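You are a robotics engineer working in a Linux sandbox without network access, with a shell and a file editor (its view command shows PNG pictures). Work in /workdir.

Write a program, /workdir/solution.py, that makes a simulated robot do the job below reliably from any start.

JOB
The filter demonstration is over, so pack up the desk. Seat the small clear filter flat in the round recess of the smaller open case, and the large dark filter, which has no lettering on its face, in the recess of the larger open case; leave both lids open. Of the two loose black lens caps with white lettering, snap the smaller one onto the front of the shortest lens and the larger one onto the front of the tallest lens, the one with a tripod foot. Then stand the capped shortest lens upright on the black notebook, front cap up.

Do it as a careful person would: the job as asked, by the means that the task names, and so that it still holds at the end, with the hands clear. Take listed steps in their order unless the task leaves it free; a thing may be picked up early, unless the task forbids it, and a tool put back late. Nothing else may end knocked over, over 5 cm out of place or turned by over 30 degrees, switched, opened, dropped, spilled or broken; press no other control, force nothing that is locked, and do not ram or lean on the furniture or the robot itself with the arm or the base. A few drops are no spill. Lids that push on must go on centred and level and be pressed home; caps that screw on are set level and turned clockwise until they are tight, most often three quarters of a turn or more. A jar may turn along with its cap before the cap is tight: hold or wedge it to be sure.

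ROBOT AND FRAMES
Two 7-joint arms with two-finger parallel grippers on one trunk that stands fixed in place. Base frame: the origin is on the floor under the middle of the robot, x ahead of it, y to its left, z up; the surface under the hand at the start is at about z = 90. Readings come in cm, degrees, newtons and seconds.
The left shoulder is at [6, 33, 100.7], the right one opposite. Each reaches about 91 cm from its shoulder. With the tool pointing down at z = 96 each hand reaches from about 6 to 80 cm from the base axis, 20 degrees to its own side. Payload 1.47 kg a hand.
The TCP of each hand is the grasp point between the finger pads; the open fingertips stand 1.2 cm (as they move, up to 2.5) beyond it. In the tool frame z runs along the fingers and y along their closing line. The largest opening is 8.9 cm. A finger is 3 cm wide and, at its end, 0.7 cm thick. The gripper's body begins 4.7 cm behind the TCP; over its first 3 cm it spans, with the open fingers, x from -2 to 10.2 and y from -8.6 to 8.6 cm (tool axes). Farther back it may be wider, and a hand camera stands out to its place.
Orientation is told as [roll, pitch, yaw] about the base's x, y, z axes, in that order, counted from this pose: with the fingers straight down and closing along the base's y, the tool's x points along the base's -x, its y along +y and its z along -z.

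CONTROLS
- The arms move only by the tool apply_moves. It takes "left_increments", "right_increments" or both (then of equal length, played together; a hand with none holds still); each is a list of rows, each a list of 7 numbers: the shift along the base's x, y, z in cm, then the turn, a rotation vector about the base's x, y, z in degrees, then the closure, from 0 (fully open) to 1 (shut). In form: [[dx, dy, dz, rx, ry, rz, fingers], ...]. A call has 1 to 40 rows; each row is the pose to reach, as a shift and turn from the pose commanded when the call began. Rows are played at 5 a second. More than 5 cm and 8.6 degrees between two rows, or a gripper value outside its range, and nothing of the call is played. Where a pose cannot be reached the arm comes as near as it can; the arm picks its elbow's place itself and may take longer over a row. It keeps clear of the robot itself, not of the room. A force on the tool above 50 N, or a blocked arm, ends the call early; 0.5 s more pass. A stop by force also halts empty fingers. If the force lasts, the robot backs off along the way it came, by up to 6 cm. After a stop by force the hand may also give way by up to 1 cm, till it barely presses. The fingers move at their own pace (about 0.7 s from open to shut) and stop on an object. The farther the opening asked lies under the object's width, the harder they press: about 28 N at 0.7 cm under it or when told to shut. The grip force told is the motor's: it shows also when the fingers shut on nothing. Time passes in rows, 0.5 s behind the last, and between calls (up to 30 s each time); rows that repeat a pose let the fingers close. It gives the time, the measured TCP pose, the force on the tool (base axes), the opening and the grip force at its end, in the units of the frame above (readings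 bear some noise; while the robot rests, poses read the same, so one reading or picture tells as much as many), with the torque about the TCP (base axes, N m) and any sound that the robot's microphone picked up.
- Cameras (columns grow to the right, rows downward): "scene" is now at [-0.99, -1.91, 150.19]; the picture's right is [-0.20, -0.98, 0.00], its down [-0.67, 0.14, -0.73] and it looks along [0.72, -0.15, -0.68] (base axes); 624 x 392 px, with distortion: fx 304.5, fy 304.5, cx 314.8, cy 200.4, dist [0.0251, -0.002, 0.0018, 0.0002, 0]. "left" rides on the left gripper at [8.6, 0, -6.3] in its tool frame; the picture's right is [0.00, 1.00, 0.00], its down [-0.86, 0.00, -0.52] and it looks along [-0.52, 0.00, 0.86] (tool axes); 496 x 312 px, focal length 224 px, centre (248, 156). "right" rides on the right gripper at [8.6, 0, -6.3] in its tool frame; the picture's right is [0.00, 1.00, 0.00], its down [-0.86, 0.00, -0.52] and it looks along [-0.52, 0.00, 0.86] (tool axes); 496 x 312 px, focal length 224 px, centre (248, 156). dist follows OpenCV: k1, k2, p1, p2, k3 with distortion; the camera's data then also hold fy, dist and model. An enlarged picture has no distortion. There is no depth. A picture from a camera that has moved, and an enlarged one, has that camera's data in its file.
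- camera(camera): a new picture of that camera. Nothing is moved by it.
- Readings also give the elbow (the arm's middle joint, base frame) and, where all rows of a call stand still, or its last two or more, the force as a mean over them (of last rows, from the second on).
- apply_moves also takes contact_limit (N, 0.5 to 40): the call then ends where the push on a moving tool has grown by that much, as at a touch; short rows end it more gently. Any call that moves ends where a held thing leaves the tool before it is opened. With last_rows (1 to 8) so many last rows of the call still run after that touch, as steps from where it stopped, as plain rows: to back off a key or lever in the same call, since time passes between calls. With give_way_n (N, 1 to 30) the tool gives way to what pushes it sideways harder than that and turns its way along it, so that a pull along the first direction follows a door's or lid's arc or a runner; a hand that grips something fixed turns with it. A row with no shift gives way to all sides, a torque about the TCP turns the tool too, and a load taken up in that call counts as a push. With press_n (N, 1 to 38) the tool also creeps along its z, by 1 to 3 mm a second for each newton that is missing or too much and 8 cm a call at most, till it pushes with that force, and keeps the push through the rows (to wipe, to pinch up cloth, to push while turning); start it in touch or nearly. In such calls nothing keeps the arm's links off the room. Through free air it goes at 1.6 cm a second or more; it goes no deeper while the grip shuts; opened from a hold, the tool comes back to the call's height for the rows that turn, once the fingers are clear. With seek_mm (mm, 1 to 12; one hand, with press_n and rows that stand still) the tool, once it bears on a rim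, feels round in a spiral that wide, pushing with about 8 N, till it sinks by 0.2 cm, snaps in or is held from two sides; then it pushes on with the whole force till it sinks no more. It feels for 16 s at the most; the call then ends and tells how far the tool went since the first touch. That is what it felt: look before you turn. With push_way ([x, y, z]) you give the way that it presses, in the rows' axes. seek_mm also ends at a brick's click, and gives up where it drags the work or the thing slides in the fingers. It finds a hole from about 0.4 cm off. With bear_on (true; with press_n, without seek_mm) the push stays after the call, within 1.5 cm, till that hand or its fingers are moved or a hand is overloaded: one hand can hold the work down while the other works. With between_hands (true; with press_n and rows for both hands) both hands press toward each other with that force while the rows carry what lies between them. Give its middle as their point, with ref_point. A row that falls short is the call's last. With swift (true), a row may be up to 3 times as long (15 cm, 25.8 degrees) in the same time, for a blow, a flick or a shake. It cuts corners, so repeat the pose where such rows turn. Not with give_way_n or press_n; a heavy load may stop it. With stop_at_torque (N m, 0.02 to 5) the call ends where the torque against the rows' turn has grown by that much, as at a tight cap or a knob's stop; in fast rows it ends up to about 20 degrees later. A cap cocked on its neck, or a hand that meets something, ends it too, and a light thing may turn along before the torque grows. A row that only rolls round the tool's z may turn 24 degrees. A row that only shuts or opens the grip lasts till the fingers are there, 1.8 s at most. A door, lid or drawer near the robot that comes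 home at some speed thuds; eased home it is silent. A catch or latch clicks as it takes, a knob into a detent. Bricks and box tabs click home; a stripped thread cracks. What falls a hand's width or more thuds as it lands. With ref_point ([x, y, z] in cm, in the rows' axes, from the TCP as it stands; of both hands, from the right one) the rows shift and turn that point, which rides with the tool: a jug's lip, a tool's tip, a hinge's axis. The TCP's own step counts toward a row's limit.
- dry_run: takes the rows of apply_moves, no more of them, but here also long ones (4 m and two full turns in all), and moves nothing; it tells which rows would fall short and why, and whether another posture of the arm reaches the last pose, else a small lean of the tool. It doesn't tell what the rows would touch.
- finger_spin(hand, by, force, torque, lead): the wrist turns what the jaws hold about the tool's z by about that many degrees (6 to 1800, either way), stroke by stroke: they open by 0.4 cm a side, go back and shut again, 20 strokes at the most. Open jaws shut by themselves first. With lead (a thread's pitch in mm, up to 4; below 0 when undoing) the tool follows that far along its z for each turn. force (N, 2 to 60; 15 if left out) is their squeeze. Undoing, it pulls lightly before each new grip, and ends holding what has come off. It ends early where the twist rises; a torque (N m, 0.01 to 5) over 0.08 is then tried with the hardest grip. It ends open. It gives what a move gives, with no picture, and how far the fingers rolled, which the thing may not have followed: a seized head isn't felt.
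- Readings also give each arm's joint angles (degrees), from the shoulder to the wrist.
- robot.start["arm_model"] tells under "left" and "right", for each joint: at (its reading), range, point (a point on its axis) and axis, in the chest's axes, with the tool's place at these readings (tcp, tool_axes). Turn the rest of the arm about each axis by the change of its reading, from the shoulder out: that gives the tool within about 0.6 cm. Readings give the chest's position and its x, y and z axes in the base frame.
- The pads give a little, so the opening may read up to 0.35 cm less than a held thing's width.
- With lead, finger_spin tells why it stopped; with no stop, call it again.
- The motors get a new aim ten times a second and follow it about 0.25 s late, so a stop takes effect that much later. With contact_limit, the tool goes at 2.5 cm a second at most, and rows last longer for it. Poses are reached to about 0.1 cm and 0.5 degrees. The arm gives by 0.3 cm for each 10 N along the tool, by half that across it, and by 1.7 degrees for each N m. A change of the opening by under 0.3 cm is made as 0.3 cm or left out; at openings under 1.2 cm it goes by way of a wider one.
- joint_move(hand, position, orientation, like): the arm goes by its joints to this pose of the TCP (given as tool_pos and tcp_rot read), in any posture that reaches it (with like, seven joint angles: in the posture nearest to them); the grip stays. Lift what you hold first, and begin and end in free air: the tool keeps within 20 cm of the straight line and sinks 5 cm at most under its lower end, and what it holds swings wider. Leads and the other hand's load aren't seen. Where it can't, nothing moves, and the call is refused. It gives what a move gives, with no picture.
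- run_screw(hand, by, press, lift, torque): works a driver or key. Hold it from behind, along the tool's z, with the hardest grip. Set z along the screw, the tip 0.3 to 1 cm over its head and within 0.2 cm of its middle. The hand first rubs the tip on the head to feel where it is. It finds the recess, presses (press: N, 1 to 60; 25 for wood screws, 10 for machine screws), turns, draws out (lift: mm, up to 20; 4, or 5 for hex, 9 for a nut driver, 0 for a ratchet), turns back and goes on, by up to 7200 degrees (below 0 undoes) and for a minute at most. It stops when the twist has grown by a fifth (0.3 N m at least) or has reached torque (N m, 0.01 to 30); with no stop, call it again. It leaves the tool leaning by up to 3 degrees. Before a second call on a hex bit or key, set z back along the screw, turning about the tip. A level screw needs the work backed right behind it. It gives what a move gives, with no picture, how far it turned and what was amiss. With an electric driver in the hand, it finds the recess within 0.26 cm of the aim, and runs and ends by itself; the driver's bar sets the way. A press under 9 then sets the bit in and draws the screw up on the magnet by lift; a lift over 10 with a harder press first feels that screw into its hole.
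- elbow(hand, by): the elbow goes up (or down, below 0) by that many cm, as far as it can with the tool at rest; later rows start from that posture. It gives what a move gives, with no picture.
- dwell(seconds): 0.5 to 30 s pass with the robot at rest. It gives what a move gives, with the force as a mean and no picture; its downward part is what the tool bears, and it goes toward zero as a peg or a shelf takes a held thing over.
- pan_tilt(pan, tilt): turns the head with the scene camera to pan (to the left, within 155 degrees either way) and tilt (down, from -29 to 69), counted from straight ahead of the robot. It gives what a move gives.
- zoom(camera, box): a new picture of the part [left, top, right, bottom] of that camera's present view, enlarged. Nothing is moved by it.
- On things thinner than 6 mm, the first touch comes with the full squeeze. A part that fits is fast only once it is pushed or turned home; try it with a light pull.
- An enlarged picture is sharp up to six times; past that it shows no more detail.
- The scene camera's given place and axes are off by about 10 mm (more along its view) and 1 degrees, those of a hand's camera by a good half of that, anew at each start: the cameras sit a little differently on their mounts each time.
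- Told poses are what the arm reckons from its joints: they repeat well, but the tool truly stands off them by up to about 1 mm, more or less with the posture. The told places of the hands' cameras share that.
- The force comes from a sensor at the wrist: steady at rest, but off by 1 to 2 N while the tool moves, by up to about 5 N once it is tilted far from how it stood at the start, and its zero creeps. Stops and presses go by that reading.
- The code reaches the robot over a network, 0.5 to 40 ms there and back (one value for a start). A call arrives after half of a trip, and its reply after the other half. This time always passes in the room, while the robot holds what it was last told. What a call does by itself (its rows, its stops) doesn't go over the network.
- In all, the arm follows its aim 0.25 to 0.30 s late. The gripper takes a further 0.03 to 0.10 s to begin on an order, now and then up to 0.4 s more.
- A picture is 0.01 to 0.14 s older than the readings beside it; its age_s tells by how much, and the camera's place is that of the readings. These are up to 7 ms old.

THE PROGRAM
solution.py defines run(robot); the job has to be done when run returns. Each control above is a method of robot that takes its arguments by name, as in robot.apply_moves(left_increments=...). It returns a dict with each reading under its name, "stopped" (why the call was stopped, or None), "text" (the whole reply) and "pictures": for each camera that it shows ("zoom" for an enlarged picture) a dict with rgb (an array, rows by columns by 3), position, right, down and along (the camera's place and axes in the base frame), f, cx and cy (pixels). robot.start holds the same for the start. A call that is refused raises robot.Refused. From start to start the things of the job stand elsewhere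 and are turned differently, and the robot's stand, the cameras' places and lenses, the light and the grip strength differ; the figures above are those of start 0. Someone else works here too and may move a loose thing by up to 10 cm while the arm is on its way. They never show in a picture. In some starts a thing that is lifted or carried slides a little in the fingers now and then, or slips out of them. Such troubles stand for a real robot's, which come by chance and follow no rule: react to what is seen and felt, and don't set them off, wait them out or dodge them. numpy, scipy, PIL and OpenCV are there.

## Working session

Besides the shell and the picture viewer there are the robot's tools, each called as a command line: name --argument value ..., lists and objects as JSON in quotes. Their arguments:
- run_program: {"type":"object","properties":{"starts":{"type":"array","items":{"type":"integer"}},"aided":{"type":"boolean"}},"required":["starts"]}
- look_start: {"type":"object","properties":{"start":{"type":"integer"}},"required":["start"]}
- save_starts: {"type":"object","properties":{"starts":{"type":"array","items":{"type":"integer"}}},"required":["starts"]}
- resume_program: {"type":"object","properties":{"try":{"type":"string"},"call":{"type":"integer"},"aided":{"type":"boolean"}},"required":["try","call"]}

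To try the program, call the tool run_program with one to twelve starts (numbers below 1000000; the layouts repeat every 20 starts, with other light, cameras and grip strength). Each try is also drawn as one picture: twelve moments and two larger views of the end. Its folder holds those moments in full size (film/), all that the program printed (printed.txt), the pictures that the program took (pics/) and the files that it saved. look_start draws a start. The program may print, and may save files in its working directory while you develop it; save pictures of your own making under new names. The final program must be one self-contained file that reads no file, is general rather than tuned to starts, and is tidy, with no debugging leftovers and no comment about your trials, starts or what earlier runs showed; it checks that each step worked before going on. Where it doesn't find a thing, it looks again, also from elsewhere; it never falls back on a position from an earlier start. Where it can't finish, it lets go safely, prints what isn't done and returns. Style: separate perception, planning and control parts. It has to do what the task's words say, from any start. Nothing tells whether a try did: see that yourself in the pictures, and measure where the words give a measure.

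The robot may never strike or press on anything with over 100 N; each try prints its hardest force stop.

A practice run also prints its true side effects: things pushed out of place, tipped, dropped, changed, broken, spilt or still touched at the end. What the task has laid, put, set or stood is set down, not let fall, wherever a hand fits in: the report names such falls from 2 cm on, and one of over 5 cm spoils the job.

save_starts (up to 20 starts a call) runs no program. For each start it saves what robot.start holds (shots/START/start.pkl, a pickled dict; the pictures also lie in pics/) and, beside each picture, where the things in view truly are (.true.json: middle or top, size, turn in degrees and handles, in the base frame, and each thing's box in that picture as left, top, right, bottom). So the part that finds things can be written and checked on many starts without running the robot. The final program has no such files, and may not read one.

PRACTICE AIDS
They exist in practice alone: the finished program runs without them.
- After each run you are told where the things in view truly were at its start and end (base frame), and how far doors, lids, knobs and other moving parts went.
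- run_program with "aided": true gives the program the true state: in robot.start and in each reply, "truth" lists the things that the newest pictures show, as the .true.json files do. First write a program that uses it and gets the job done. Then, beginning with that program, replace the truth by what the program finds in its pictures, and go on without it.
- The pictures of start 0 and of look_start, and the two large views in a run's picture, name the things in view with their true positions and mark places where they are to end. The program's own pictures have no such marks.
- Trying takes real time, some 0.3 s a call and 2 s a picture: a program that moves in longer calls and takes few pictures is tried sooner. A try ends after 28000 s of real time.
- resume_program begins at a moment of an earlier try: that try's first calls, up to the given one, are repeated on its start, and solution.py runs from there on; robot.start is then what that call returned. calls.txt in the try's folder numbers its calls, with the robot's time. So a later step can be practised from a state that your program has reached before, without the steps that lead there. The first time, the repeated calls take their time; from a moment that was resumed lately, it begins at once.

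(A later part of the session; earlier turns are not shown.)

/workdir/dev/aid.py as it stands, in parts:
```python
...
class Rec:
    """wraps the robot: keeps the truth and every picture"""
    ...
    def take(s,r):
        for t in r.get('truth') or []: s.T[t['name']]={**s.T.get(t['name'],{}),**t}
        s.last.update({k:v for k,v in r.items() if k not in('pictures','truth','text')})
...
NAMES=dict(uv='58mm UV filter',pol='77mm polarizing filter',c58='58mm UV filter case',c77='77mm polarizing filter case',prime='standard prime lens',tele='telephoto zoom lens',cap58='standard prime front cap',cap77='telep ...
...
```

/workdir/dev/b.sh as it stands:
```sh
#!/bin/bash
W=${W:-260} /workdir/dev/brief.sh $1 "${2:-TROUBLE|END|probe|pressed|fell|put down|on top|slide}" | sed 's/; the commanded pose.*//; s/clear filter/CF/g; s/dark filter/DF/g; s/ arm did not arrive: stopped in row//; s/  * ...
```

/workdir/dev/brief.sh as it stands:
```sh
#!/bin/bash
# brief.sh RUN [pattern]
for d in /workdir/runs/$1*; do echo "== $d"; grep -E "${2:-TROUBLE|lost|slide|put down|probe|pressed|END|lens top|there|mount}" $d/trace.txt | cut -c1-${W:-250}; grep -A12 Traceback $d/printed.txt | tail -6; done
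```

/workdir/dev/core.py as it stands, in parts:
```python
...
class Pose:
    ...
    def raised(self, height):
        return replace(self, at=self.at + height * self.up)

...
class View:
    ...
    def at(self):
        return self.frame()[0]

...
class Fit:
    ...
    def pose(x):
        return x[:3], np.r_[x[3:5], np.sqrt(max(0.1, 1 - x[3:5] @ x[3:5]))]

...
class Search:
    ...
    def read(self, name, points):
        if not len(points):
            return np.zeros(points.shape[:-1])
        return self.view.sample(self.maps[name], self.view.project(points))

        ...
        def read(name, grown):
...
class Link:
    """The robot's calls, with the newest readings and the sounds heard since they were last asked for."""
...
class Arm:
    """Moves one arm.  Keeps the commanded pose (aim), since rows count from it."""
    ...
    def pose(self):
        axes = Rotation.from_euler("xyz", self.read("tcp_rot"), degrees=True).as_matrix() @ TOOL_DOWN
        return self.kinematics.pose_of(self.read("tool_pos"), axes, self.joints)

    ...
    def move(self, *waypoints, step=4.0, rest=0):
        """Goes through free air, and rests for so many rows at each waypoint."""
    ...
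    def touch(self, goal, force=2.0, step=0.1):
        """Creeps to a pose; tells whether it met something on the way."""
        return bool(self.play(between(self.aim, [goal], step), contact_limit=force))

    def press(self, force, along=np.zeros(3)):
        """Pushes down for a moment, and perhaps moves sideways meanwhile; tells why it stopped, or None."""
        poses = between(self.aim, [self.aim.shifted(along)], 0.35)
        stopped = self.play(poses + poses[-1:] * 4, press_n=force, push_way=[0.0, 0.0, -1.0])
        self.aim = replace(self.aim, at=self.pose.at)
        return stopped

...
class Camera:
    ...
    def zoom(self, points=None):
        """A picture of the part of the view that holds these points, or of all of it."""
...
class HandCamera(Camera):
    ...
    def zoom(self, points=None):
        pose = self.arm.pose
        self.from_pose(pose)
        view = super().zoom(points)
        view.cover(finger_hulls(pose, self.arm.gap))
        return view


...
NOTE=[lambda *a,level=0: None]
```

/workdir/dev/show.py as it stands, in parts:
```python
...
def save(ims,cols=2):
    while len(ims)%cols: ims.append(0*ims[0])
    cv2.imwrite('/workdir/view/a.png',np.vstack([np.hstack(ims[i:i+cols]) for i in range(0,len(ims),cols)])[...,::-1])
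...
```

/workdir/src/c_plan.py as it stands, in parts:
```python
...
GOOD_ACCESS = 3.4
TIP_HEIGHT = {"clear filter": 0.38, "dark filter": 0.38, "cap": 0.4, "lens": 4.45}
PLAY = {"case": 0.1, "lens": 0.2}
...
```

```bash
cd /workdir && for s in 1038 1050 1032 1052 1041 1045 1046 1053 1047; do echo == $s; grep -A3 "touches .* filter\|probe" runs/053_start$s/trace.txt | grep "touches\|probe\|true-grip\|gripped" | cut -c1-230 | sed 's/clear filter/CF/g; s/dark filter/DF/g; s/, / /g'; done | head -70; sed -n '/348s #55 plan/,/TROUBLE/p' runs/053_start1049/trace.txt | cut -c1-170
```

```text
== 1038
427s #55 touches CF [[-0.04 -0.04 0.03] [-0.08 -0.04 0.07] [0.16 -0.09 0.27] [0.04 0.06 0.0] [-0.11 0.08 0.11]] -> [0.   0.01 0.02]
453s #55 probe CF 0.35 0.72 0.08
464s #55 gripped CF right 5.85 24.2
635s #69 touches CF [[0.01 -0.03 0.06] [-0.02 -0.12 0.05] [0.12 -0.04 0.08] [0.08 0.16 0.04] [-0.13 -0.02 0.08] [-0.13 -0.19 0.04] [0.06 -0.24 0.25] [0.25 -0.1 0.26] [0.24 0.08 0.25] [0.17 0.2
651s #69 probe CF 0.33 0.67 0.05
734s #77 touches DF [[0.01 -0.03 0.11] [-0.08 -0.01 0.02] [0.12 -0.15 0.3] [0.06 0.12 0.11] [-0.06 0.16 0.08]] -> [-0.08 -0.01  0.02]
764s #77 probe DF 0.36 0.79 0.09
774s #77 gripped DF right 7.79 24.4
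1199s #125 touches DF [[0.03 0.07 -0.03] [-0.11 -0.15 0.08] [0.12 -0.13 0.04] [0.1 0.14 0.09] [-0.09 0.09 0.06]] -> [ 0.03  0.07 -0.03]
1220s #125 probe DF 0.33 0.78 0.10
1228s #125 gripped DF left 7.68 24.8
1728s #173 touches DF [[-0.06 0.05 0.46] [-0.08 -0.09 0.45] [0.1 -0.09 0.44] [0.1 0.07 0.46] [-0.11 0.09 0.46] [-0.15 -0.15 0.24] [0.05 -0.24 0.45] [0.16 -0.18 0.46] [0.23 0.05 0.45] [0.13 0.18
1747s #173 probe DF 0.34 0.73 0.04
== 1050
528s #65 touches CF [[-0.02 -0.03 0.01] [-0.1 -0.04 0.09] [0.05 -0.11 0.1] [0.11 0.07 0.06] [-0.01 0.06 0.01]] -> [-0.02  0.01  0.01]
554s #65 probe CF 0.35 0.68 0.04
646s #73 touches DF [[0.03 -0.02 0.06] [-0.06 -0.08 0.01] [0.08 -0.09 0.1] [0.03 0.09 0.25] [-0.05 0.07 0.12]] -> [-0.06 -0.08  0.01]
666s #73 probe DF 0.32 0.73 0.07
676s #73 gripped DF right 7.62 18.3
892s #100 touches DF [[0.04 -0.01 0.17] [-0.03 -0.06 0.62] [0.02 -0.06 0.62] [0.11 0.04 0.6] [-0.1 0.07 0.61]] -> [ 0.04 -0.01  0.17]
918s #100 probe DF 0.72 0.74 -0.32
== 1032
336s #42 touches CF [[0.02 -0.0 -0.01] [-0.07 0.06 0.06] [-0.08 -0.13 -0.02] [0.05 -0.02 0.06] [0.1 0.06 0.27]] -> [-0.03 -0.07 -0.02]
359s #42 probe CF 0.36 0.69 0.04
552s #66 touches DF [[-0.04 -0.04 0.05] [-0.11 -0.01 0.86] [0.15 -0.17 0.76] [0.09 -0.01 0.67] [-0.16 0.19 0.61]] -> [-0.04 -0.04  0.05]
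578s #66 probe DF 0.57 0.40 -0.51
== 1052
709s #85 touches CF [[0.01 0.0 -0.04] [-0.12 0.1 0.03] [-0.02 -0.15 -0.02] [0.15 -0.05 0.05] [-0.0 0.06 0.02]] -> [-0.01 -0.07 -0.03]
728s #85 probe CF 0.34 0.63 0.01
824s #93 touches DF [[0.04 0.01 -0.0] [-0.16 -0.06 0.04] [0.05 -0.15 0.08] [0.13 0.07 0.05] [-0.06 0.15 0.08]] -> [ 0.04  0.01 -0.  ]
845s #93 probe DF 0.30 0.67 0.03
== 1041
428s #57 touches CF [[0.0 0.06 -0.04] [-0.08 0.04 0.03] [-0.09 -0.11 0.02] [0.1 -0.07 0.03] [0.1 0.12 0.03]] -> [ 0.    0.06 -0.04]
448s #57 probe CF 0.32 0.66 0.04
812s #96 touches DF [[0.01 -0.02 0.0] [-0.13 -0.01 0.22] [-0.02 -0.09 0.05] [0.18 0.03 0.0] [-0.1 0.14 0.08]] -> [0.1 0.  0. ]
839s #96 probe DF 0.32 0.82 0.16
848s #96 gripped DF left 7.84 27.7
977s #107 touches DF [[-0.03 -0.03 -0.05] [-0.1 -0.09 0.02] [0.09 -0.07 0.04] [0.12 0.06 0.05] [-0.09 0.05 0.01]] -> [-0.03 -0.03 -0.05]
994s #107 probe DF 0.33 0.79 0.12
1003s #107 gripped DF right 7.81 26.7
1117s #118 touches DF [[-0.04 0.05 -0.04] [-0.08 -0.12 0.07] [0.08 -0.08 0.07] [0.08 0.08 0.03] [-0.09 0.07 0.04]] -> [-0.04  0.05 -0.04]
1139s #118 probe DF 0.33 0.75 0.09
== 1045
405s #50 touches CF [[-0.02 -0.02 0.0] [-0.1 0.07 0.09] [-0.06 -0.16 0.1] [0.17 0.04 0.15] [0.02 0.14 0.18]] -> [-0.02 -0.02  0.  ]
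424s #50 probe CF 0.39 0.68 -0.00
508s #58 touches DF [[-0.04 -0.04 0.1] [-0.05 -0.07 0.12] [0.03 -0.07 0.05] [0.11 0.11 0.26] [-0.07 0.0 0.1]] -> [ 0.03 -0.07  0.05]
532s #58 probe DF 0.35 0.74 0.05
== 1046
422s #49 touches CF [[-0.06 0.03 -0.03] [-0.0 0.11 0.08] [-0.08 -0.1 0.06] [0.06 -0.01 0.06] [0.09 -0.01 0.01]] -> [-0.06  0.03 -0.03]
442s #49 probe CF 0.31 0.63 0.03
531s #57 touches DF [[0.02 0.02 0.08] [-0.11 -0.05 0.08] [0.09 -0.16 0.14] [0.09 0.1 0.11] [-0.05 0.11 0.09]] -> [-0.02  0.05  0.09]
550s #57 probe DF 0.37 0.76 0.06
== 1053
450s #55 touches CF [[0.01 0.01 0.04] [-0.11 0.03 0.02] [-0.04 -0.08 0.06] [0.13 0.01 0.03] [0.06 0.15 0.06] [-0.29 0.03 0.19] [-0.14 -0.14 0.26] [-0.05 -0.21 0.32] [0.16 -0.19 0.4] [0.17 -0.0
466s #55 probe CF 0.34 0.63 -0.00
545s #63 touches DF [[0.02 0.01 0.02] [-0.12 0.01 -0.01] [0.05 -0.14 0.12] [0.1 -0.02 0.07] [-0.03 0.17 0.05]] -> [-0.05  0.01  0.01]
565s #63 probe DF 0.35 0.72 0.03
== 1047
540s #74 touches CF [[-0.0 -0.03 0.09] [-0.13 0.02 -0.0] [0.06 -0.12 0.3] [0.11 -0.0 0.22] [-0.02 0.17 0.29]] -> [-0.13  0.02 -0.  ]
558s #74 probe CF 0.33 0.64 0.02
724s #96 touches DF [[0.01 -0.05 0.02] [-0.13 0.03 0.05] [0.03 -0.13 0.11] [0.14 -0.02 0.12] [-0.05 0.17 0.08]] -> [-0.06 -0.01  0.04]
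746s #96 probe DF 0.37 0.75 0.03
348s #55 plan clear filter left (merit 3.16 yaw 207 lean 14)
349s #55 go left [((19.3), (44.8), (99.6), 287), ((17.0), (45.8), (99.6), 207), ((17.0), (45.8), (97.6), 207)]
353s #56 confirmed clear filter [18.8 46.7 t0 z90.0 y3.0] (-0.01,-0.04,89.92 t0.0 s1.00 v1.00)
354s #56 go left [((17.0), (45.8), (97.6), 207), ((19.2), (46.9), (97.6), 207), ((19.2), (46.9), (96.0), 207)]
357s #56 settled 0 [-0.    0.01 -0.04]
362s #56 desk touch 0.04
365s #56 settled 3 [-0.06  0.02  0.04]
366s #56 gripped clear filter left 5.05 0.1
368s #56 TROUBLE the fingers missed the clear filter
```

```bash
cd /workdir && cat dev/aid.py; W=330 dev/b.sh 053 'END' | sed 's/| small cap.*large cap/| LC/; s/| short lens.*//'
```

```text
from core import *
import pickle
class Rec:
    """wraps the robot: keeps the truth and every picture"""
    def __init__(s,robot):
        s.r=robot; s.start=robot.start; s.Refused=robot.Refused; s.T={}; s.log=[]; s.last={}; s.tag=''; s.take(robot.start)
    def take(s,r):
        for t in r.get('truth') or []: s.T[t['name']]={**s.T.get(t['name'],{}),**t}
        s.last.update({k:v for k,v in r.items() if k not in('pictures','truth','text')})
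    def __getattr__(s,n):
        def f(**kw):
            r=getattr(s.r,n)(**kw); s.take(r)
            for c,p in r['pictures'].items():
                s.log.append(dict(tag=s.tag,cam=kw.get('camera',c),box=kw.get('box'),pic=p,read=dict(s.last),T=dict(s.T)))
            return r
        return f
    def save(s,n='log.pkl'): pickle.dump(s.log,open(n,'wb'))
    def c(s,n): t=s.T[n]; return np.array(t.get('centre',t.get('top')),float)
NAMES=dict(uv='58mm UV filter',pol='77mm polarizing filter',c58='58mm UV filter case',c77='77mm polarizing filter case',prime='standard prime lens',tele='telephoto zoom lens',cap58='standard prime front cap',cap77='telephoto zoom front cap',book='notebook')
def true_obstacles(rec):
    t=rec.c(NAMES['tele']); yaw=rec.T[NAMES['tele']]['yaw']
    return [Obstacle(t,113,4.4),Obstacle(t+5.8*heading(yaw),104.5,0.3,(2,2),yaw),Obstacle(rec.c(NAMES['prime']),97,3.8)]
def zoom_at(link,cam,pose,c,w):
    ax=pose.axes; pos=pose.at+ax@[8.6,0,-6.3]; r=ax@[0,1,0]; d=ax@[-.856,0,-.517]; a=ax@[-.517,0,.856]
    v=c-pos; z=v@a; u,vv=248+224.3*(v@r)/z,156+224.3*(v@d)/z; w=w*224.3/z; hh=w*312/496
    box=[max(0,int(u-w)),max(0,int(vv-hh)),min(496,int(u+w)),min(312,int(vv+hh))]
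    return link.call('zoom',camera=cam,box=box)['pictures']['zoom']
def park(arm):
    k=arm.kinematics; s=1 if arm.side=='left' else -1
    at=k.shoulder+heading(s*85)*30; at[2]=126
    p=Pose(at,k.plain_yaw(at))
    if arm.aim.at[2]<122:
        at=arm.aim.at; d=flat(at-k.shoulder)
        arm.move(arm.aim.at_height(max(at[2],104)), Pose(flat(k.shoulder)+unit(d)*min(norm(d),48)+UP*123,arm.aim.yaw))
    arm.swing(p,k.elbow_up(p))
def ready(arm,goal):
    k=arm.kinematics; d=flat(goal.at-k.shoulder); at=flat(k.shoulder)+unit(d)*np.clip(norm(d),25,46)+UP*123
    p=Pose(at,goal.yaw); arm.swing(p,k.elbow_up(p))
== 053_start1032
END CF: [0. 0. 0.3] t0/0 z[90.3, 91.0] | DF: [0. 0.1 0.1] t0/0 z[90.3, 90.8] | LC: [ 0. 0. 10.8] t0/0 z[112.0, 112.7] 
== 053_start1038
END CF: [0.1 0. 0.3] t0/0 z[90.3, 91.0] | DF: [0. 0.1 0.1] t0/0 z[90.3, 90.8] | LC: [ 0. 0. 10.9] t0/0 z[112.0, 112.7] 
== 053_start1041
END CF: [0. 0. 0.3] t0/0 z[90.3, 91.0] | DF: [0. 0. 0.1] t0/0 z[90.3, 90.8] | LC: [ 0. 0. 10.9] t0/0 z[112.0, 112.7] 
== 053_start1045
END CF: [0. 0. 0.3] t0/0 z[90.3, 91.0] | DF: [0.1 0. 0.1] t0/0 z[90.3, 90.8] | LC: [ 0. 0. 10.8] t0/0 z[112.0, 112.7] 
== 053_start1046
END CF: [0. 0. 0.3] t0/0 z[90.3, 91.0] | DF: [0. 0.1 0.1] t0/0 z[90.3, 90.8] | LC: [ 0. 0. 10.8] t0/0 z[112.0, 112.7] 
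== 053_start1047
END CF: [0. 0. 0.3] t0/0 z[90.3, 91.0] | DF: [0. 0. 0.1] t0/0 z[90.3, 90.8] | LC: [ 0. 0. 10.8] t0/0 z[112.0, 112.7] 
== 053_start1049
END CF: [0.4 0.3 0.5] t5/0 z[90.2, 91.6] | DF: [-10.6 -10.6 -0.2] t0/0 z[90.0, 90.5] | LC: [ 0. 0. 10.8] t0/0 z[112.0, 112.7] 
== 053_start1050
END CF: [0.1 0.1 0.3] t0/0 z[90.3, 91.0] | DF: [ 0. -0.1 0.1] t0/0 z[90.3, 90.8] | LC: [ 0. 0. 10.8] t0/0 z[112.0, 112.7] 
== 053_start1052
END CF: [ 0. -0.1 0.3] t0/0 z[90.3, 91.0] | DF: [0. 0. 0.1] t0/0 z[90.3, 90.8] | LC: [ 0. 0. 10.8] t0/0 z[112.0, 112.7] 
== 053_start1053
END CF: [0. 0. 0.3] t0/0 z[90.3, 91.0] | DF: [0.1 0. 0.1] t0/0 z[90.3, 90.8] | LC: [ 0. 0. 10.8] t0/0 z[112.0, 112.7] 
```

```bash
cd /workdir && python3 - <<'E'
s=open('dev/aid.py').read()
s=s.replace("s.tag=''; s.take(robot.start)","s.tag=''; s.take(robot.start); s.moves=open('moves.txt','w'); s.n=0")
s=s.replace("""            r=getattr(s.r,n)(**kw); s.take(r)
""","""            r=getattr(s.r,n)(**kw); s.take(r); s.n+=1
            h=next((k[:-11] for k in kw if k.endswith('_increments')),None)
            if h:
                tt=' '.join(f"{k}:{s.T[v]['centre']}t{s.T[v].get('tilt')}z{s.T[v].get('foot_top_z')}" for k,v in NAMES.items() if k in('uv','pol','c58','c77','cap58','cap77') and 'centre' in s.T.get(v,{}) and np.hypot(*(np.array(s.T[v]['centre'])-r[h+'_tool_pos'])[:2])<7)
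                print(s.n,r['time_s'],h[0],len(kw[h+'_increments']),*[f'{k[:5]}={v}' for k,v in kw.items() if k in('contact_limit','press_n')],r[h+'_tool_pos'],r[h+'_finger_gap'],'F',r[h+'_force'],tt.replace(', ',' '),str(r['stopped'] or '')[:70],r.get('heard',''),*[k for k in r if 'leant' in k],file=s.moves,flush=True)
""")
open('dev/aid.py','w').write(s)
E
```

```text
(no output)
```

run_program --starts '[1050,1032]' --aided true

```text
start 1050: the program ran to its end; ended at 1176 s after 718 calls; force stops 0; side effects: none; picture: runs/054_start1050/film.png
truly, at the start (base frame, cm): 58mm UV filter middle [33.0, 0.8, 90.3], turned -57.0 degrees; 58mm UV filter case top [57.1, 13.2, 90.3], turned -34.0 degrees; 77mm polarizing filter middle [34.0, -8.0, 90.2], turned -90.0 degrees; 77mm polarizing filter case top [49.0, -8.0, 90.3], turned 90.0 degrees; standard prime lens middle [43.0, -21.0, 93.6], turned -90.0 degrees; telephoto zoom lens middle [47.0, 20.0, 101.5], turned -90.0 degrees; standard prime rear cap middle [43.0, -21.0, 90.7], turned -90.0 degrees; notebook middle [46.9, -39.2, 90.6], turned 168.0 degrees; telephoto lens focus ring middle [47.0, 20.0, 107.3], turned to 0.0 degrees (shut 0.0, open 110.0); telephoto lens zoom ring middle [47.0, 20.0, 102.5], turned to 0.0 degrees (shut 0.0, open 80.0); tripod collar middle [47.0, 18.6, 97.2], turned to 0.0 degrees (shut 0.0, open 90.0); telephoto zoom front cap middle [33.0, 20.0, 90.4], turned -90.0 degrees; standard lens focus ring middle [43.0, -21.0, 94.9], turned to 0.0 degrees (shut 0.0, open 110.0); 77mm polarizer ring middle [34.0, -8.0, 90.6], turned to -0.0 degrees (shut 0.0, open 360.0); telephoto zoom rear cap middle [47.0, 20.0, 90.7], turned -90.0 degrees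; standard prime front cap middle [32.0, -24.0, 90.4], turned -90.0 degrees
truly, at the end (base frame, cm): 58mm UV filter middle [60.1, 13.2, 90.7], turned 79.0 degrees; 58mm UV filter case top [60.0, 13.2, 90.3], turned -34.0 degrees; 77mm polarizing filter middle [49.0, -8.0, 90.5], turned 166.0 degrees; 77mm polarizing filter case top [49.0, -8.0, 90.3], turned 90.0 degrees; standard prime lens middle [46.8, -38.7, 94.9], turned -91.0 degrees; telephoto zoom lens middle [47.0, 19.9, 101.5], turned -90.0 degrees; standard prime rear cap middle [46.8, -38.7, 92.0], turned -91.0 degrees; notebook middle [46.9, -39.2, 90.6], turned 168.0 degrees
truly, parts that move: telephoto lens focus ring turns from 0 (shut) to 110 (open) degrees: 0 at the start, 0 to 0 on the way, 0 at the end; telephoto lens zoom ring turns from 0 (shut) to 80 (open) degrees: 0 at the start, 0 to 0 on the way, 0 at the end; tripod collar turns from 0 (shut) to 90 (open) degrees: 0 at the start, 0 to 0 on the way, 0 at the end; standard lens focus ring turns from 0 (shut) to 110 (open) degrees: 0 at the start, 0 to 1 on the way, 1 at the end; 77mm polarizer ring turns from 0 (shut) to 360 (open) degrees: -0 at the start, -0 to 0.2 on the way, 0.2 at the end; wide lens focus ring turns from 0 (shut) to 110 (open) degrees: 0 at the start, 0 to 0 on the way, 0 at the end; 58mm UV filter case lid turns from 0 (shut) to 175 (open) degrees: 175 at the start, 175 to 175 on the way, 175 at the end; 77mm polarizing filter case lid turns from 0 (shut) to 175 (open) degrees: 175 at the start, 175 to 175 on the way, 175 at the end
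cpu 27 pics 124

start 1032: the program ran to its end; ended at 1138 s after 749 calls; force stops 0; side effects: none; picture: runs/054_start1032/film.png
truly, at the start (base frame, cm): 58mm UV filter middle [48.7, -1.8, 90.3], turned -75.0 degrees; 58mm UV filter case top [42.2, 7.9, 90.3], turned 84.0 degrees; 77mm polarizing filter middle [49.0, -8.0, 90.6], turned -90.0 degrees; 77mm polarizing filter case top [64.0, -8.0, 90.3], turned 90.0 degrees; standard prime lens middle [58.0, -21.0, 93.6], turned -90.0 degrees; telephoto zoom lens middle [62.0, 20.0, 101.5], turned -90.0 degrees; standard prime rear cap middle [58.0, -21.0, 90.7], turned -90.0 degrees; notebook middle [62.0, -38.0, 90.6], turned -90.0 degrees; telephoto lens focus ring middle [62.0, 20.0, 107.3], turned to 0.0 degrees (shut 0.0, open 110.0); 58mm UV filter case middle [42.2, 7.9, 90.4], turned 84.0 degrees; telephoto lens zoom ring middle [62.0, 20.0, 102.5], turned to 0.0 degrees (shut 0.0, open 80.0); telephoto zoom front cap middle [48.0, 20.0, 90.4], turned -90.0 degrees; 58mm UV filter case lid middle [50.0, 7.1, 90.5], turned to 175.0 degrees (shut 0.0, open 175.0); tripod collar middle [62.0, 18.6, 97.2], turned to 0.0 degrees (shut 0.0, open 90.0)
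truly, at the end (base frame, cm): 58mm UV filter middle [42.2, 7.9, 90.7], turned -71.0 degrees; 58mm UV filter case top [42.2, 7.9, 90.3], turned 84.0 degrees; 77mm polarizing filter middle [63.9, -8.0, 90.5], turned -129.0 degrees; 77mm polarizing filter case top [63.9, -8.0, 90.3], turned 90.0 degrees; standard prime lens middle [62.4, -38.0, 94.9], turned -88.0 degrees; telephoto zoom lens middle [62.1, 20.0, 101.5], turned -90.0 degrees; standard prime rear cap middle [62.4, -38.0, 92.0], turned -88.0 degrees; notebook middle [62.0, -38.0, 90.6], turned -90.0 degrees
truly, parts that move: telephoto lens focus ring turns from 0 (shut) to 110 (open) degrees: 0 at the start, 0 to 0 on the way, 0 at the end; telephoto lens zoom ring turns from 0 (shut) to 80 (open) degrees: 0 at the start, 0 to 0 on the way, 0 at the end; 58mm UV filter case lid turns from 0 (shut) to 175 (open) degrees: 175 at the start, 175 to 175 on the way, 175 at the end; tripod collar turns from 0 (shut) to 90 (open) degrees: 0 at the start, 0 to 0 on the way, 0 at the end; standard lens focus ring turns from 0 (shut) to 110 (open) degrees: 0 at the start, 0 to 0 on the way, 0 at the end; 77mm polarizer ring turns from 0 (shut) to 360 (open) degrees: 0 at the start, -1.2 to 0 on the way, -1.2 at the end; 77mm polarizing filter case lid turns from 0 (shut) to 175 (open) degrees: 175 at the start, 175 to 175 on the way, 175 at the end; 58mm neutral density filter case lid turns from 0 (shut) to 175 (open) degrees: -0 at the start, -0 to -0 on the way, -0 at the end
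cpu 18 pics 112
```

```bash
cd /workdir && awk '$2>=862 && $2<=904' runs/053_start1050/calls.txt | cut -c1-100 | tr '\n' ';'; echo; grep "^8[5-9][0-9]s" runs/053_start1050/trace.txt | cut -c1-150 | head -14
cat > solution.py <<'E'
import sys; sys.path.insert(0,'/workdir/dev')
import pickle, numpy as np
from PIL import Image
def run(robot):
    s=robot.start; print(s['text'][:60],s['stopped'],[ (k,s[k]) for k in s if k.startswith('right_') and 'joint' not in k and 'elbow' not in k])
    r=robot.zoom(camera='right',box=[130,100,370,251]); Image.fromarray(np.uint8(r['pictures']['zoom']['rgb'])).save('z1.png')
    for t in r['truth']:
        if '77mm polar' in t['name']: print({k:v for k,v in t.items() if k in('name','centre','tilt','foot_top_z','yaw')})
    r=robot.dwell(seconds=0.5); print(r['right_mean force'])
E
```

```text
523 862.8 s apply_moves;524 864.0 s apply_moves;525 865.0 s apply_moves;526 867.6 s apply_moves;527 867.6 s zoom;528 869.5 s apply_moves;529 870.2 s apply_moves;530 872.8 s apply_moves;531 873.6 s apply_moves;532 875.6 s apply_moves;533 876.6 s apply_moves;534 877.4 s apply_moves;535 878.2 s apply_moves;536 879.3 s apply_moves;537 880.0 s apply_moves;538 880.8 s apply_moves;539 881.6 s apply_moves;540 882.4 s apply_moves;541 883.1 s apply_moves;542 884.3 s apply_moves;543 885.1 s apply_moves;544 885.9 s apply_moves;545 886.6 s apply_moves;546 888.1 s apply_moves;547 888.8 s apply_moves;548 889.6 s apply_moves;549 890.8 s apply_moves;550 891.6 s apply_moves;551 892.4 s apply_moves;552 893.4 s apply_moves;553 894.3 s apply_moves;554 895.1 s apply_moves;555 895.9 s apply_moves;556 897.2 s apply_moves;557 899.0 s apply_moves;558 899.8 s apply_moves;559 900.6 s apply_moves;560 901.4 s apply_moves;561 902.1 s apply_moves;562 902.9 s apply_moves;
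852s #99 confirmed dark filter [32.7 -1.8 t0 z90.0 y-86.0] (0.06,0.05,90.00 t0.0 s0.87 v1.00)
853s #99 go right [((31.5), (-3.3), (97.7), 229), ((32.8), (-1.7), (97.7), 229), ((32.8), (-1.7), (95.4), 229)]
856s #99 settled 0 [ 0.01  0.01 -0.04]
860s #99 desk touch -0.03
861s #99 settled 0 [-0.02 -0.02 -0.02]
863s #99 gripped dark filter right 7.79 26.2
865s #99    true-grip [-0.01 -0.01 -0.04] tilt 0
865s #99 go right [((32.8), (-1.7), (96.1), 229), ((47.6), (-9.4), (96.1), 220), ((47.6), (-9.4), (96.1), 220)]
868s #100 confirmed large case [49.0 -8.1 t0 z90.0 y90.0] (0.11,-0.03,90.32 t0.0 s1.00 v0.64)
868s #100 go right [((47.6), (-9.4), (96.1), 220), ((49.1), (-8.1), (96.1), 220), ((49.1), (-8.1), (95.7), 220)]
870s #100    true-grip [-0.02  0.01  0.04] tilt 0
870s #100 settled 0 [ 0.    0.02 -0.07]
874s #100 settled 0 [ 0.02  0.04 -0.05]
878s #100 settled 1 [-0.02 -0.02 -0.  ]
```

resume_program --try "053_start1050" --call 536 --aided true

```text
start 1050: the program ran to its end; ended at 880 s after 2 calls; force stops 1, the hardest at 50 N; side effects: filter cpl77 ring is still touched; picture: runs/055_start1050/film.png
truly, at the start (base frame, cm): 58mm UV filter middle [33.0, 0.8, 90.3], turned -57.0 degrees; 58mm UV filter case top [57.1, 13.2, 90.3], turned -34.0 degrees; 77mm polarizing filter middle [34.0, -8.0, 90.2], turned -90.0 degrees; 77mm polarizing filter case top [49.0, -8.0, 90.3], turned 90.0 degrees; standard prime lens middle [43.0, -21.0, 93.6], turned -90.0 degrees; telephoto zoom lens middle [47.0, 20.0, 101.5], turned -90.0 degrees; standard prime rear cap middle [43.0, -21.0, 90.7], turned -90.0 degrees; notebook middle [46.9, -39.2, 90.6], turned 168.0 degrees; telephoto lens focus ring middle [47.0, 20.0, 107.3], turned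 to 0.0 degrees (shut 0.0, open 110.0); telephoto lens zoom ring middle [47.0, 20.0, 102.5], turned to 0.0 degrees (shut 0.0, open 80.0); tripod collar middle [47.0, 18.6, 97.2], turned to 0.0 degrees (shut 0.0, open 90.0); telephoto zoom front cap middle [33.0, 20.0, 90.4], turned -90.0 degrees; standard lens focus ring middle [43.0, -21.0, 94.9], turned to 0.0 degrees (shut 0.0, open 110.0); 77mm polarizer ring middle [34.0, -8.0, 90.6], turned to -0.0 degrees (shut 0.0, open 360.0); telephoto zoom rear cap middle [47.0, 20.0, 90.7], turned -90.0 degrees; standard prime front cap middle [32.0, -24.0, 90.4], turned -90.0 degrees
truly, at the end (base frame, cm): 58mm UV filter middle [60.1, 13.2, 90.7], turned 15.0 degrees; 58mm UV filter case top [60.0, 13.1, 90.3], turned -34.0 degrees; 77mm polarizing filter middle [48.7, -7.5, 90.5], turned -100.0 degrees; 77mm polarizing filter case top [48.7, -7.6, 90.3], turned 89.0 degrees; standard prime lens middle [43.0, -21.0, 93.6], turned -90.0 degrees; telephoto zoom lens middle [47.0, 20.0, 101.5], turned -90.0 degrees; standard prime rear cap middle [43.0, -21.0, 90.7], turned -90.0 degrees; notebook middle [46.9, -39.2, 90.6], turned 168.0 degrees; 77mm polarizer ring middle [48.7, -7.5, 90.9], turned to -7.6 degrees (shut 0.0, open 360.0); 77mm polarizing filter case middle [48.7, -7.6, 90.4], turned 89.0 degrees; 77mm polarizing filter case lid middle [58.5, -7.8, 90.6], turned to 175.0 degrees (shut 0.0, open 175.0); standard lens focus ring middle [43.0, -21.0, 94.9], turned to 0.0 degrees (shut 0.0, open 110.0); 58mm UV filter case lid middle [55.6, 6.6, 90.5], turned to 175.0 degrees (shut 0.0, open 175.0); standard prime front cap middle [32.0, -24.0, 90.4], turned -90.0 degrees; 58mm UV filter case middle [60.0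, 13.1, 90.4], turned -34.0 degrees; 58mm neutral density filter case lid middle [65.4, -27.6, 91.2], turned to -0.0 degrees (shut 0.0, open 175.0)
truly, parts that move: telephoto lens focus ring turns from 0 (shut) to 110 (open) degrees: 0 at the start, 0 to 0 on the way, 0 at the end; telephoto lens zoom ring turns from 0 (shut) to 80 (open) degrees: 0 at the start, 0 to 0 on the way, 0 at the end; tripod collar turns from 0 (shut) to 90 (open) degrees: 0 at the start, 0 to 0 on the way, 0 at the end; standard lens focus ring turns from 0 (shut) to 110 (open) degrees: 0 at the start, 0 to 0 on the way, 0 at the end; 77mm polarizer ring turns from 0 (shut) to 360 (open) degrees: -0 at the start, -7.6 to -0 on the way, -7.6 at the end; wide lens focus ring turns from 0 (shut) to 110 (open) degrees: 0 at the start, 0 to 0 on the way, 0 at the end; 58mm UV filter case lid turns from 0 (shut) to 175 (open) degrees: 175 at the start, 175 to 175 on the way, 175 at the end; 77mm polarizing filter case lid turns from 0 (shut) to 175 (open) degrees: 175 at the start, 175 to 175 on the way, 175 at the end
time_s: 879.3
left_tool_pos: [8.62, 62.95, 126.04]
left_tcp_ stopped in row 3 (right hand): the force on the tool passed its limit at 50 N (the readings are from after the stop); the commanded pose is now the measured one [('right_tool_pos', [49.09, -8.16, 92.92]), ('right_tcp_rot', [0.1, 0.1, -140.0]), ('right_force', [1.1, -0.5, 1.9]), ('right_ft_torque', [0.06, 0.16, -0.01]), ('right_finger_gap', 6.94), ('right_gripper_force', 0.8)]
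{'name': '77mm polarizing filter', 'centre': [48.7, -7.6, 90.5], 'yaw': -100.0, 'tilt': 0, 'foot_top_z': [90.3, 90.8]}
{'name': '77mm polarizing filter case', 'yaw': 89.0}
{'name': '77mm polarizer ring', 'centre': [48.7, -7.6, 90.9]}
{'name': '77mm polarizing filter case', 'centre': [48.7, -7.6, 90.4], 'yaw': 89.0, 'tilt': 0, 'foot_top_z': [90.0, 90.7]}
{'name': '77mm polarizing filter case lid', 'centre': [58.5, -7.8, 90.6]}
[1.11, -0.39, 2.05]
```

```bash
cd /workdir && for p in "1041 839" "1041 994" "1038 764" "1038 1220" "1038 453"; do set -- $p; awk -v t=$2 -v s=$1 '$2<=t+0.5{l=$0} END{print s, l}' runs/053_start$1/calls.txt; done
cat > solution.py <<'E'
import sys; sys.path.insert(0,'/workdir/dev')
import core
from core import *
from aid import Rec,NAMES
def run(robot):
    core.NOTE[0]=lambda *a,level=0: None
    rec=Rec(robot); link=Link(rec); arm=min((Arm(link,s) for s in('left','right')),key=lambda a:a.aim.at[2])
    arm.opening=arm.gap; f,c=('pol','c77') if arm.gap>6 else('uv','c58')
    rec.zoom(camera=arm.side,box=[0,0,496,312])
    def tell(w): a,b=rec.T[NAMES[f]],rec.T[NAMES[c]]; print(w,arm.pose.at.round(2),a['centre'],a['tilt'],a['foot_top_z'],b['centre'])
    top=arm.aim
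    def probe():
        arm.touch(top.raised(-1.9)); z=arm.pose.at[2]; return z
    tell('before'); z0=probe()
    for r in(0.2,0.35):
        for w in((1,0),(-2,0),(1,1),(0,-2),(0,1)):
            s=arm.press(2.0,r*np.array([*w,0.]))
        tell(f'r{r} {s}')
        arm.move(top,step=0.5); print('  drop',round(z0-probe(),2))
    arm.move(top,step=0.5); tell('after')
E
```

```text
1041 509 839.4 s apply_moves
1041 609 993.6 s apply_moves
1038 492 764.4 s apply_moves
1038 762 1219.6 s apply_moves
1038 264 453.4 s apply_moves
```

resume_program --try "053_start1041" --call 509 --aided true

```text
start 1041: the program ran to its end; ended at 872 s after 17 calls; force stops 0; side effects: none; picture: runs/056_start1041/film.png
truly, at the start (base frame, cm): 58mm UV filter middle [40.9, 9.9, 90.3], turned 38.0 degrees; 58mm UV filter case top [57.7, 16.7, 90.3], turned 83.0 degrees; 77mm polarizing filter middle [44.0, 2.0, 90.2], turned -90.0 degrees; 77mm polarizing filter case top [59.0, 2.0, 90.3], turned 90.0 degrees; standard prime lens middle [53.0, -11.0, 93.6], turned -90.0 degrees; telephoto zoom lens middle [57.0, 30.0, 101.5], turned -90.0 degrees; standard prime rear cap middle [53.0, -11.0, 90.7], turned -90.0 degrees; notebook middle [57.0, -28.0, 90.6], turned -90.0 degrees; standard lens focus ring middle [53.0, -11.0, 94.9], turned to 0.0 degrees (shut 0.0, open 110.0); standard prime front cap middle [42.0, -14.0, 90.4], turned -90.0 degrees; 77mm polarizer ring middle [44.0, 2.0, 90.6], turned to -0.0 degrees (shut 0.0, open 360.0); telephoto lens focus ring middle [57.0, 30.0, 107.3], turned to 0.0 degrees (shut 0.0, open 110.0); telephoto lens zoom ring middle [57.0, 30.0, 102.5], turned to 0.0 degrees (shut 0.0, open 80.0); 77mm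 polarizing filter case middle [59.0, 2.0, 90.4], turned 90.0 degrees; telephoto zoom front cap middle [43.0, 30.0, 90.4], turned -90.0 degrees; tripod collar middle [57.0, 28.6, 97.2], turned to 0.0 degrees (shut 0.0, open 90.0)
truly, at the end (base frame, cm): 58mm UV filter middle [56.6, 13.9, 90.7], turned 31.0 degrees; 58mm UV filter case top [56.6, 13.9, 90.3], turned 83.0 degrees; 77mm polarizing filter middle [59.1, 1.7, 90.6], turned -33.0 degrees; 77mm polarizing filter case top [58.9, 1.8, 90.3], turned 90.0 degrees; standard prime lens middle [53.0, -11.0, 93.6], turned -90.0 degrees; telephoto zoom lens middle [57.0, 30.0, 101.5], turned -90.0 degrees; standard prime rear cap middle [53.0, -11.0, 90.7], turned -90.0 degrees; notebook middle [57.0, -28.0, 90.6], turned -90.0 degrees; 77mm polarizer ring middle [59.1, 1.7, 91.0], turned to -1.4 degrees (shut 0.0, open 360.0); 77mm polarizing filter case middle [58.9, 1.8, 90.4], turned 90.0 degrees; 77mm polarizing filter case lid middle [68.7, 1.8, 90.6], turned to 175.0 degrees (shut 0.0, open 175.0); 58mm UV filter case middle [56.6, 13.9, 90.4], turned 83.0 degrees; 58mm UV filter case lid middle [64.5, 13.0, 90.5], turned to 175.0 degrees (shut 0.0, open 175.0); standard lens focus ring middle [53.0, -11.0, 94.9], turned to 0.0 degrees (shut 0.0, open 110.0); standard prime front cap middle [42.0, -14.0, 90.4], turned -90.0 degrees; 58mm neutral density filter case lid middle [75.4, -17.6, 91.2], turned to -0.0 degrees (shut 0.0, open 175.0)
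truly, parts that move: standard lens focus ring turns from 0 (shut) to 110 (open) degrees: 0 at the start, 0 to 0 on the way, 0 at the end; 77mm polarizer ring turns from 0 (shut) to 360 (open) degrees: -0 at the start, -6.3 to -0 on the way, -1.4 at the end; telephoto lens focus ring turns from 0 (shut) to 110 (open) degrees: 0 at the start, 0 to 0 on the way, 0 at the end; telephoto lens zoom ring turns from 0 (shut) to 80 (open) degrees: 0 at the start, 0 to 0 on the way, 0 at the end; tripod collar turns from 0 (shut) to 90 (open) degrees: 0 at the start, 0 to 0 on the way, 0 at the end; 58mm UV filter case lid turns from 0 (shut) to 175 (open) degrees: 175 at the start, 175 to 175 on the way, 175 at the end; 77mm polarizing filter case lid turns from 0 (shut) to 175 (open) degrees: 175 at the start, 175 to 175 on the way, 175 at the end; 58mm neutral density filter case lid turns from 0 (shut) to 175 (open) degrees: -0 at the start, -0 to -0 on the way, -0 at the end
before [59.01  1.95 94.55] [59.1, 1.9, 90.6] 1 [90.3, 90.9] [59.0, 2.0, 90.4]
r0.2 None [59.03  1.94 93.04] [59.1, 1.8, 90.6] 0 [90.4, 90.9] [59.0, 1.9, 90.4]
  drop -0.01
r0.35 None [59.02  2.01 93.09] [59.1, 1.7, 90.6] 1 [90.3, 90.9] [58.9, 1.8, 90.4]
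  drop -0.01
after [58.97  1.96 94.57] [59.1, 1.7, 90.6] 1 [90.3, 90.9] [58.9, 1.8, 90.4]
```

resume_program --try "053_start1038" --call 492 --aided true

```text
start 1038: the program ran to its end; ended at 798 s after 17 calls; force stops 0; side effects: none; picture: runs/057_start1038/film.png
truly, at the start (base frame, cm): 58mm UV filter middle [42.0, 0.7, 90.3], turned -147.0 degrees; 58mm UV filter case top [64.4, -5.5, 90.3], turned -176.0 degrees; 77mm polarizing filter middle [39.0, -13.0, 90.2], turned -90.0 degrees; 77mm polarizing filter case top [54.0, -12.8, 90.6], turned 91.0 degrees; standard prime lens middle [48.0, -26.0, 93.6], turned -90.0 degrees; telephoto zoom lens middle [52.0, 15.0, 101.5], turned -90.0 degrees; standard prime rear cap middle [48.0, -26.0, 90.7], turned -90.0 degrees; notebook middle [52.0, -43.0, 90.6], turned -90.0 degrees; telephoto lens focus ring middle [52.0, 15.0, 107.3], turned to 0.0 degrees (shut 0.0, open 110.0); telephoto lens zoom ring middle [52.0, 15.0, 102.5], turned to 0.0 degrees (shut 0.0, open 80.0); tripod collar middle [52.0, 13.6, 97.2], turned to 0.0 degrees (shut 0.0, open 90.0); standard lens focus ring middle [48.0, -26.0, 94.9], turned to 0.0 degrees (shut 0.0, open 110.0); telephoto zoom front cap middle [38.0, 15.0, 90.4], turned -90.0 degrees; standard prime front cap middle [37.0, -29.0, 90.4], turned -90.0 degrees; 77mm polarizer ring middle [39.0, -13.0, 90.6], turned to -0.0 degrees (shut 0.0, open 360.0); telephoto zoom rear cap middle [52.0, 15.0, 90.7], turned -90.0 degrees
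truly, at the end (base frame, cm): 58mm UV filter middle [64.5, -5.5, 90.7], turned -77.0 degrees; 58mm UV filter case top [64.4, -5.5, 90.3], turned -176.0 degrees; 77mm polarizing filter middle [52.3, -16.7, 90.5], turned -71.0 degrees; 77mm polarizing filter case top [52.4, -16.8, 90.3], turned 90.0 degrees; standard prime lens middle [48.0, -26.0, 93.6], turned -90.0 degrees; telephoto zoom lens middle [52.0, 15.0, 101.5], turned -90.0 degrees; standard prime rear cap middle [48.0, -26.0, 90.7], turned -90.0 degrees; notebook middle [52.0, -43.0, 90.6], turned -90.0 degrees; 77mm polarizer ring middle [52.3, -16.7, 90.9], turned to 0.6 degrees (shut 0.0, open 360.0); 77mm polarizing filter case middle [52.4, -16.8, 90.4], turned 90.0 degrees; standard lens focus ring middle [48.0, -26.0, 94.9], turned to 0.0 degrees (shut 0.0, open 110.0); 77mm polarizing filter case lid middle [62.1, -16.7, 90.6], turned to 175.0 degrees (shut 0.0, open 175.0); 58mm UV filter case middle [64.4, -5.5, 90.4], turned -176.0 degrees; standard prime front cap middle [37.0, -29.0, 90.4], turned -90.0 degrees; 58mm UV filter case lid middle [63.8, 2.4, 90.5], turned to 175.0 degrees (shut 0.0, open 175.0); 58mm neutral density filter case lid middle [70.4, -32.6, 91.2], turned to -0.0 degrees (shut 0.0, open 175.0)
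truly, parts that move: telephoto lens focus ring turns from 0 (shut) to 110 (open) degrees: 0 at the start, 0 to 0 on the way, 0 at the end; telephoto lens zoom ring turns from 0 (shut) to 80 (open) degrees: 0 at the start, 0 to 0 on the way, 0 at the end; tripod collar turns from 0 (shut) to 90 (open) degrees: 0 at the start, 0 to 0 on the way, 0 at the end; standard lens focus ring turns from 0 (shut) to 110 (open) degrees: 0 at the start, 0 to 0 on the way, 0 at the end; 77mm polarizer ring turns from 0 (shut) to 360 (open) degrees: -0 at the start, -0.5 to 3.2 on the way, 0.6 at the end; 77mm polarizing filter case lid turns from 0 (shut) to 175 (open) degrees: 175 at the start, 161.9 to 175 on the way, 175 at the end; 58mm UV filter case lid turns from 0 (shut) to 175 (open) degrees: 175 at the start, 175 to 175 on the way, 175 at the end; 58mm polarizing filter case lid turns from 0 (shut) to 175 (open) degrees: -0 at the start, -0 to -0 on the way, -0 at the end
before [ 52.39 -16.64  94.51] [52.3, -16.7, 90.6] 1 [90.3, 90.9] [52.4, -16.6, 90.4]
r0.2 None [ 52.4  -16.63  92.99] [52.3, -16.7, 90.6] 1 [90.3, 90.9] [52.4, -16.7, 90.4]
  drop -0.01
r0.35 None [ 52.42 -16.76  92.93] [52.3, -16.8, 90.5] 0 [90.3, 90.8] [52.4, -16.8, 90.4]
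  drop 0.06
after [ 52.35 -16.68  94.47] [52.3, -16.7, 90.5] 0 [90.3, 90.8] [52.4, -16.8, 90.4]
```

resume_program --try "053_start1038" --call 264 --aided true

```text
start 1038: the program ran to its end; ended at 487 s after 17 calls; force stops 0; side effects: none; picture: runs/058_start1038/film.png
truly, at the start (base frame, cm): 58mm UV filter middle [42.0, 0.7, 90.3], turned -147.0 degrees; 58mm UV filter case top [64.4, -5.5, 90.3], turned -176.0 degrees; 77mm polarizing filter middle [39.0, -13.0, 90.2], turned -90.0 degrees; 77mm polarizing filter case top [54.0, -12.8, 90.6], turned 91.0 degrees; standard prime lens middle [48.0, -26.0, 93.6], turned -90.0 degrees; telephoto zoom lens middle [52.0, 15.0, 101.5], turned -90.0 degrees; standard prime rear cap middle [48.0, -26.0, 90.7], turned -90.0 degrees; notebook middle [52.0, -43.0, 90.6], turned -90.0 degrees; telephoto lens focus ring middle [52.0, 15.0, 107.3], turned to 0.0 degrees (shut 0.0, open 110.0); telephoto lens zoom ring middle [52.0, 15.0, 102.5], turned to 0.0 degrees (shut 0.0, open 80.0); tripod collar middle [52.0, 13.6, 97.2], turned to 0.0 degrees (shut 0.0, open 90.0); standard lens focus ring middle [48.0, -26.0, 94.9], turned to 0.0 degrees (shut 0.0, open 110.0); telephoto zoom front cap middle [38.0, 15.0, 90.4], turned -90.0 degrees; standard prime front cap middle [37.0, -29.0, 90.4], turned -90.0 degrees; 77mm polarizer ring middle [39.0, -13.0, 90.6], turned to -0.0 degrees (shut 0.0, open 360.0); telephoto zoom rear cap middle [52.0, 15.0, 90.7], turned -90.0 degrees
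truly, at the end (base frame, cm): 58mm UV filter middle [63.9, -5.7, 90.7], turned -94.0 degrees; 58mm UV filter case top [63.9, -5.6, 90.3], turned -176.0 degrees; 77mm polarizing filter middle [39.0, -13.0, 90.2], turned -90.0 degrees; 77mm polarizing filter case top [52.4, -16.6, 90.3], turned 91.0 degrees; standard prime lens middle [48.0, -26.0, 93.6], turned -90.0 degrees; telephoto zoom lens middle [52.0, 15.0, 101.5], turned -90.0 degrees; standard prime rear cap middle [48.0, -26.0, 90.7], turned -90.0 degrees; notebook middle [52.0, -43.0, 90.6], turned -90.0 degrees; 58mm UV filter case middle [63.9, -5.6, 90.4], turned -176.0 degrees; 58mm UV filter case lid middle [63.4, 2.3, 90.5], turned to 175.0 degrees (shut 0.0, open 175.0); 77mm polarizing filter case lid middle [62.1, -16.5, 90.6], turned to 175.0 degrees (shut 0.0, open 175.0); 58mm polarizing filter case lid middle [80.7, -6.2, 92.6], turned to -0.0 degrees (shut 0.0, open 175.0); 58mm polarizing filter middle [80.7, -6.3, 91.9], turned -28.0 degrees; 58mm polarizing filter case middle [80.7, -6.3, 91.7], turned -53.0 degrees; 77mm polarizing filter case middle [52.3, -16.6, 90.4], turned 91.0 degrees; 82mm UV filter case lid middle [84.4, -6.5, 91.2], turned to -0.0 degrees (shut 0.0, open 175.0)
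truly, parts that move: telephoto lens focus ring turns from 0 (shut) to 110 (open) degrees: 0 at the start, 0 to 0 on the way, 0 at the end; telephoto lens zoom ring turns from 0 (shut) to 80 (open) degrees: 0 at the start, 0 to 0 on the way, 0 at the end; tripod collar turns from 0 (shut) to 90 (open) degrees: 0 at the start, 0 to 0 on the way, 0 at the end; standard lens focus ring turns from 0 (shut) to 110 (open) degrees: 0 at the start, 0 to 0 on the way, 0 at the end; 77mm polarizer ring turns from 0 (shut) to 360 (open) degrees: -0 at the start, -0 to -0 on the way, -0 at the end; 77mm polarizing filter case lid turns from 0 (shut) to 175 (open) degrees: 175 at the start, 161.9 to 175 on the way, 175 at the end; 58mm UV filter case lid turns from 0 (shut) to 175 (open) degrees: 175 at the start, 175 to 175 on the way, 175 at the end; 58mm polarizing filter case lid turns from 0 (shut) to 175 (open) degrees: -0 at the start, -0 to -0 on the way, -0 at the end
before [64.52 -5.5  94.85] [64.4, -5.6, 90.7] 1 [90.3, 91.1] [64.4, -5.5, 90.4]
r0.2 None [64.55 -5.51 93.32] [64.3, -5.6, 90.7] 1 [90.3, 91.1] [64.3, -5.5, 90.4]
  drop 0.01
r0.35 None [64.42 -5.47 93.27] [63.9, -5.7, 90.7] 0 [90.3, 91.1] [64.0, -5.6, 90.4]
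  drop 0.05
after [64.56 -5.54 94.85] [63.9, -5.7, 90.7] 0 [90.3, 91.0] [63.9, -5.6, 90.4]
```

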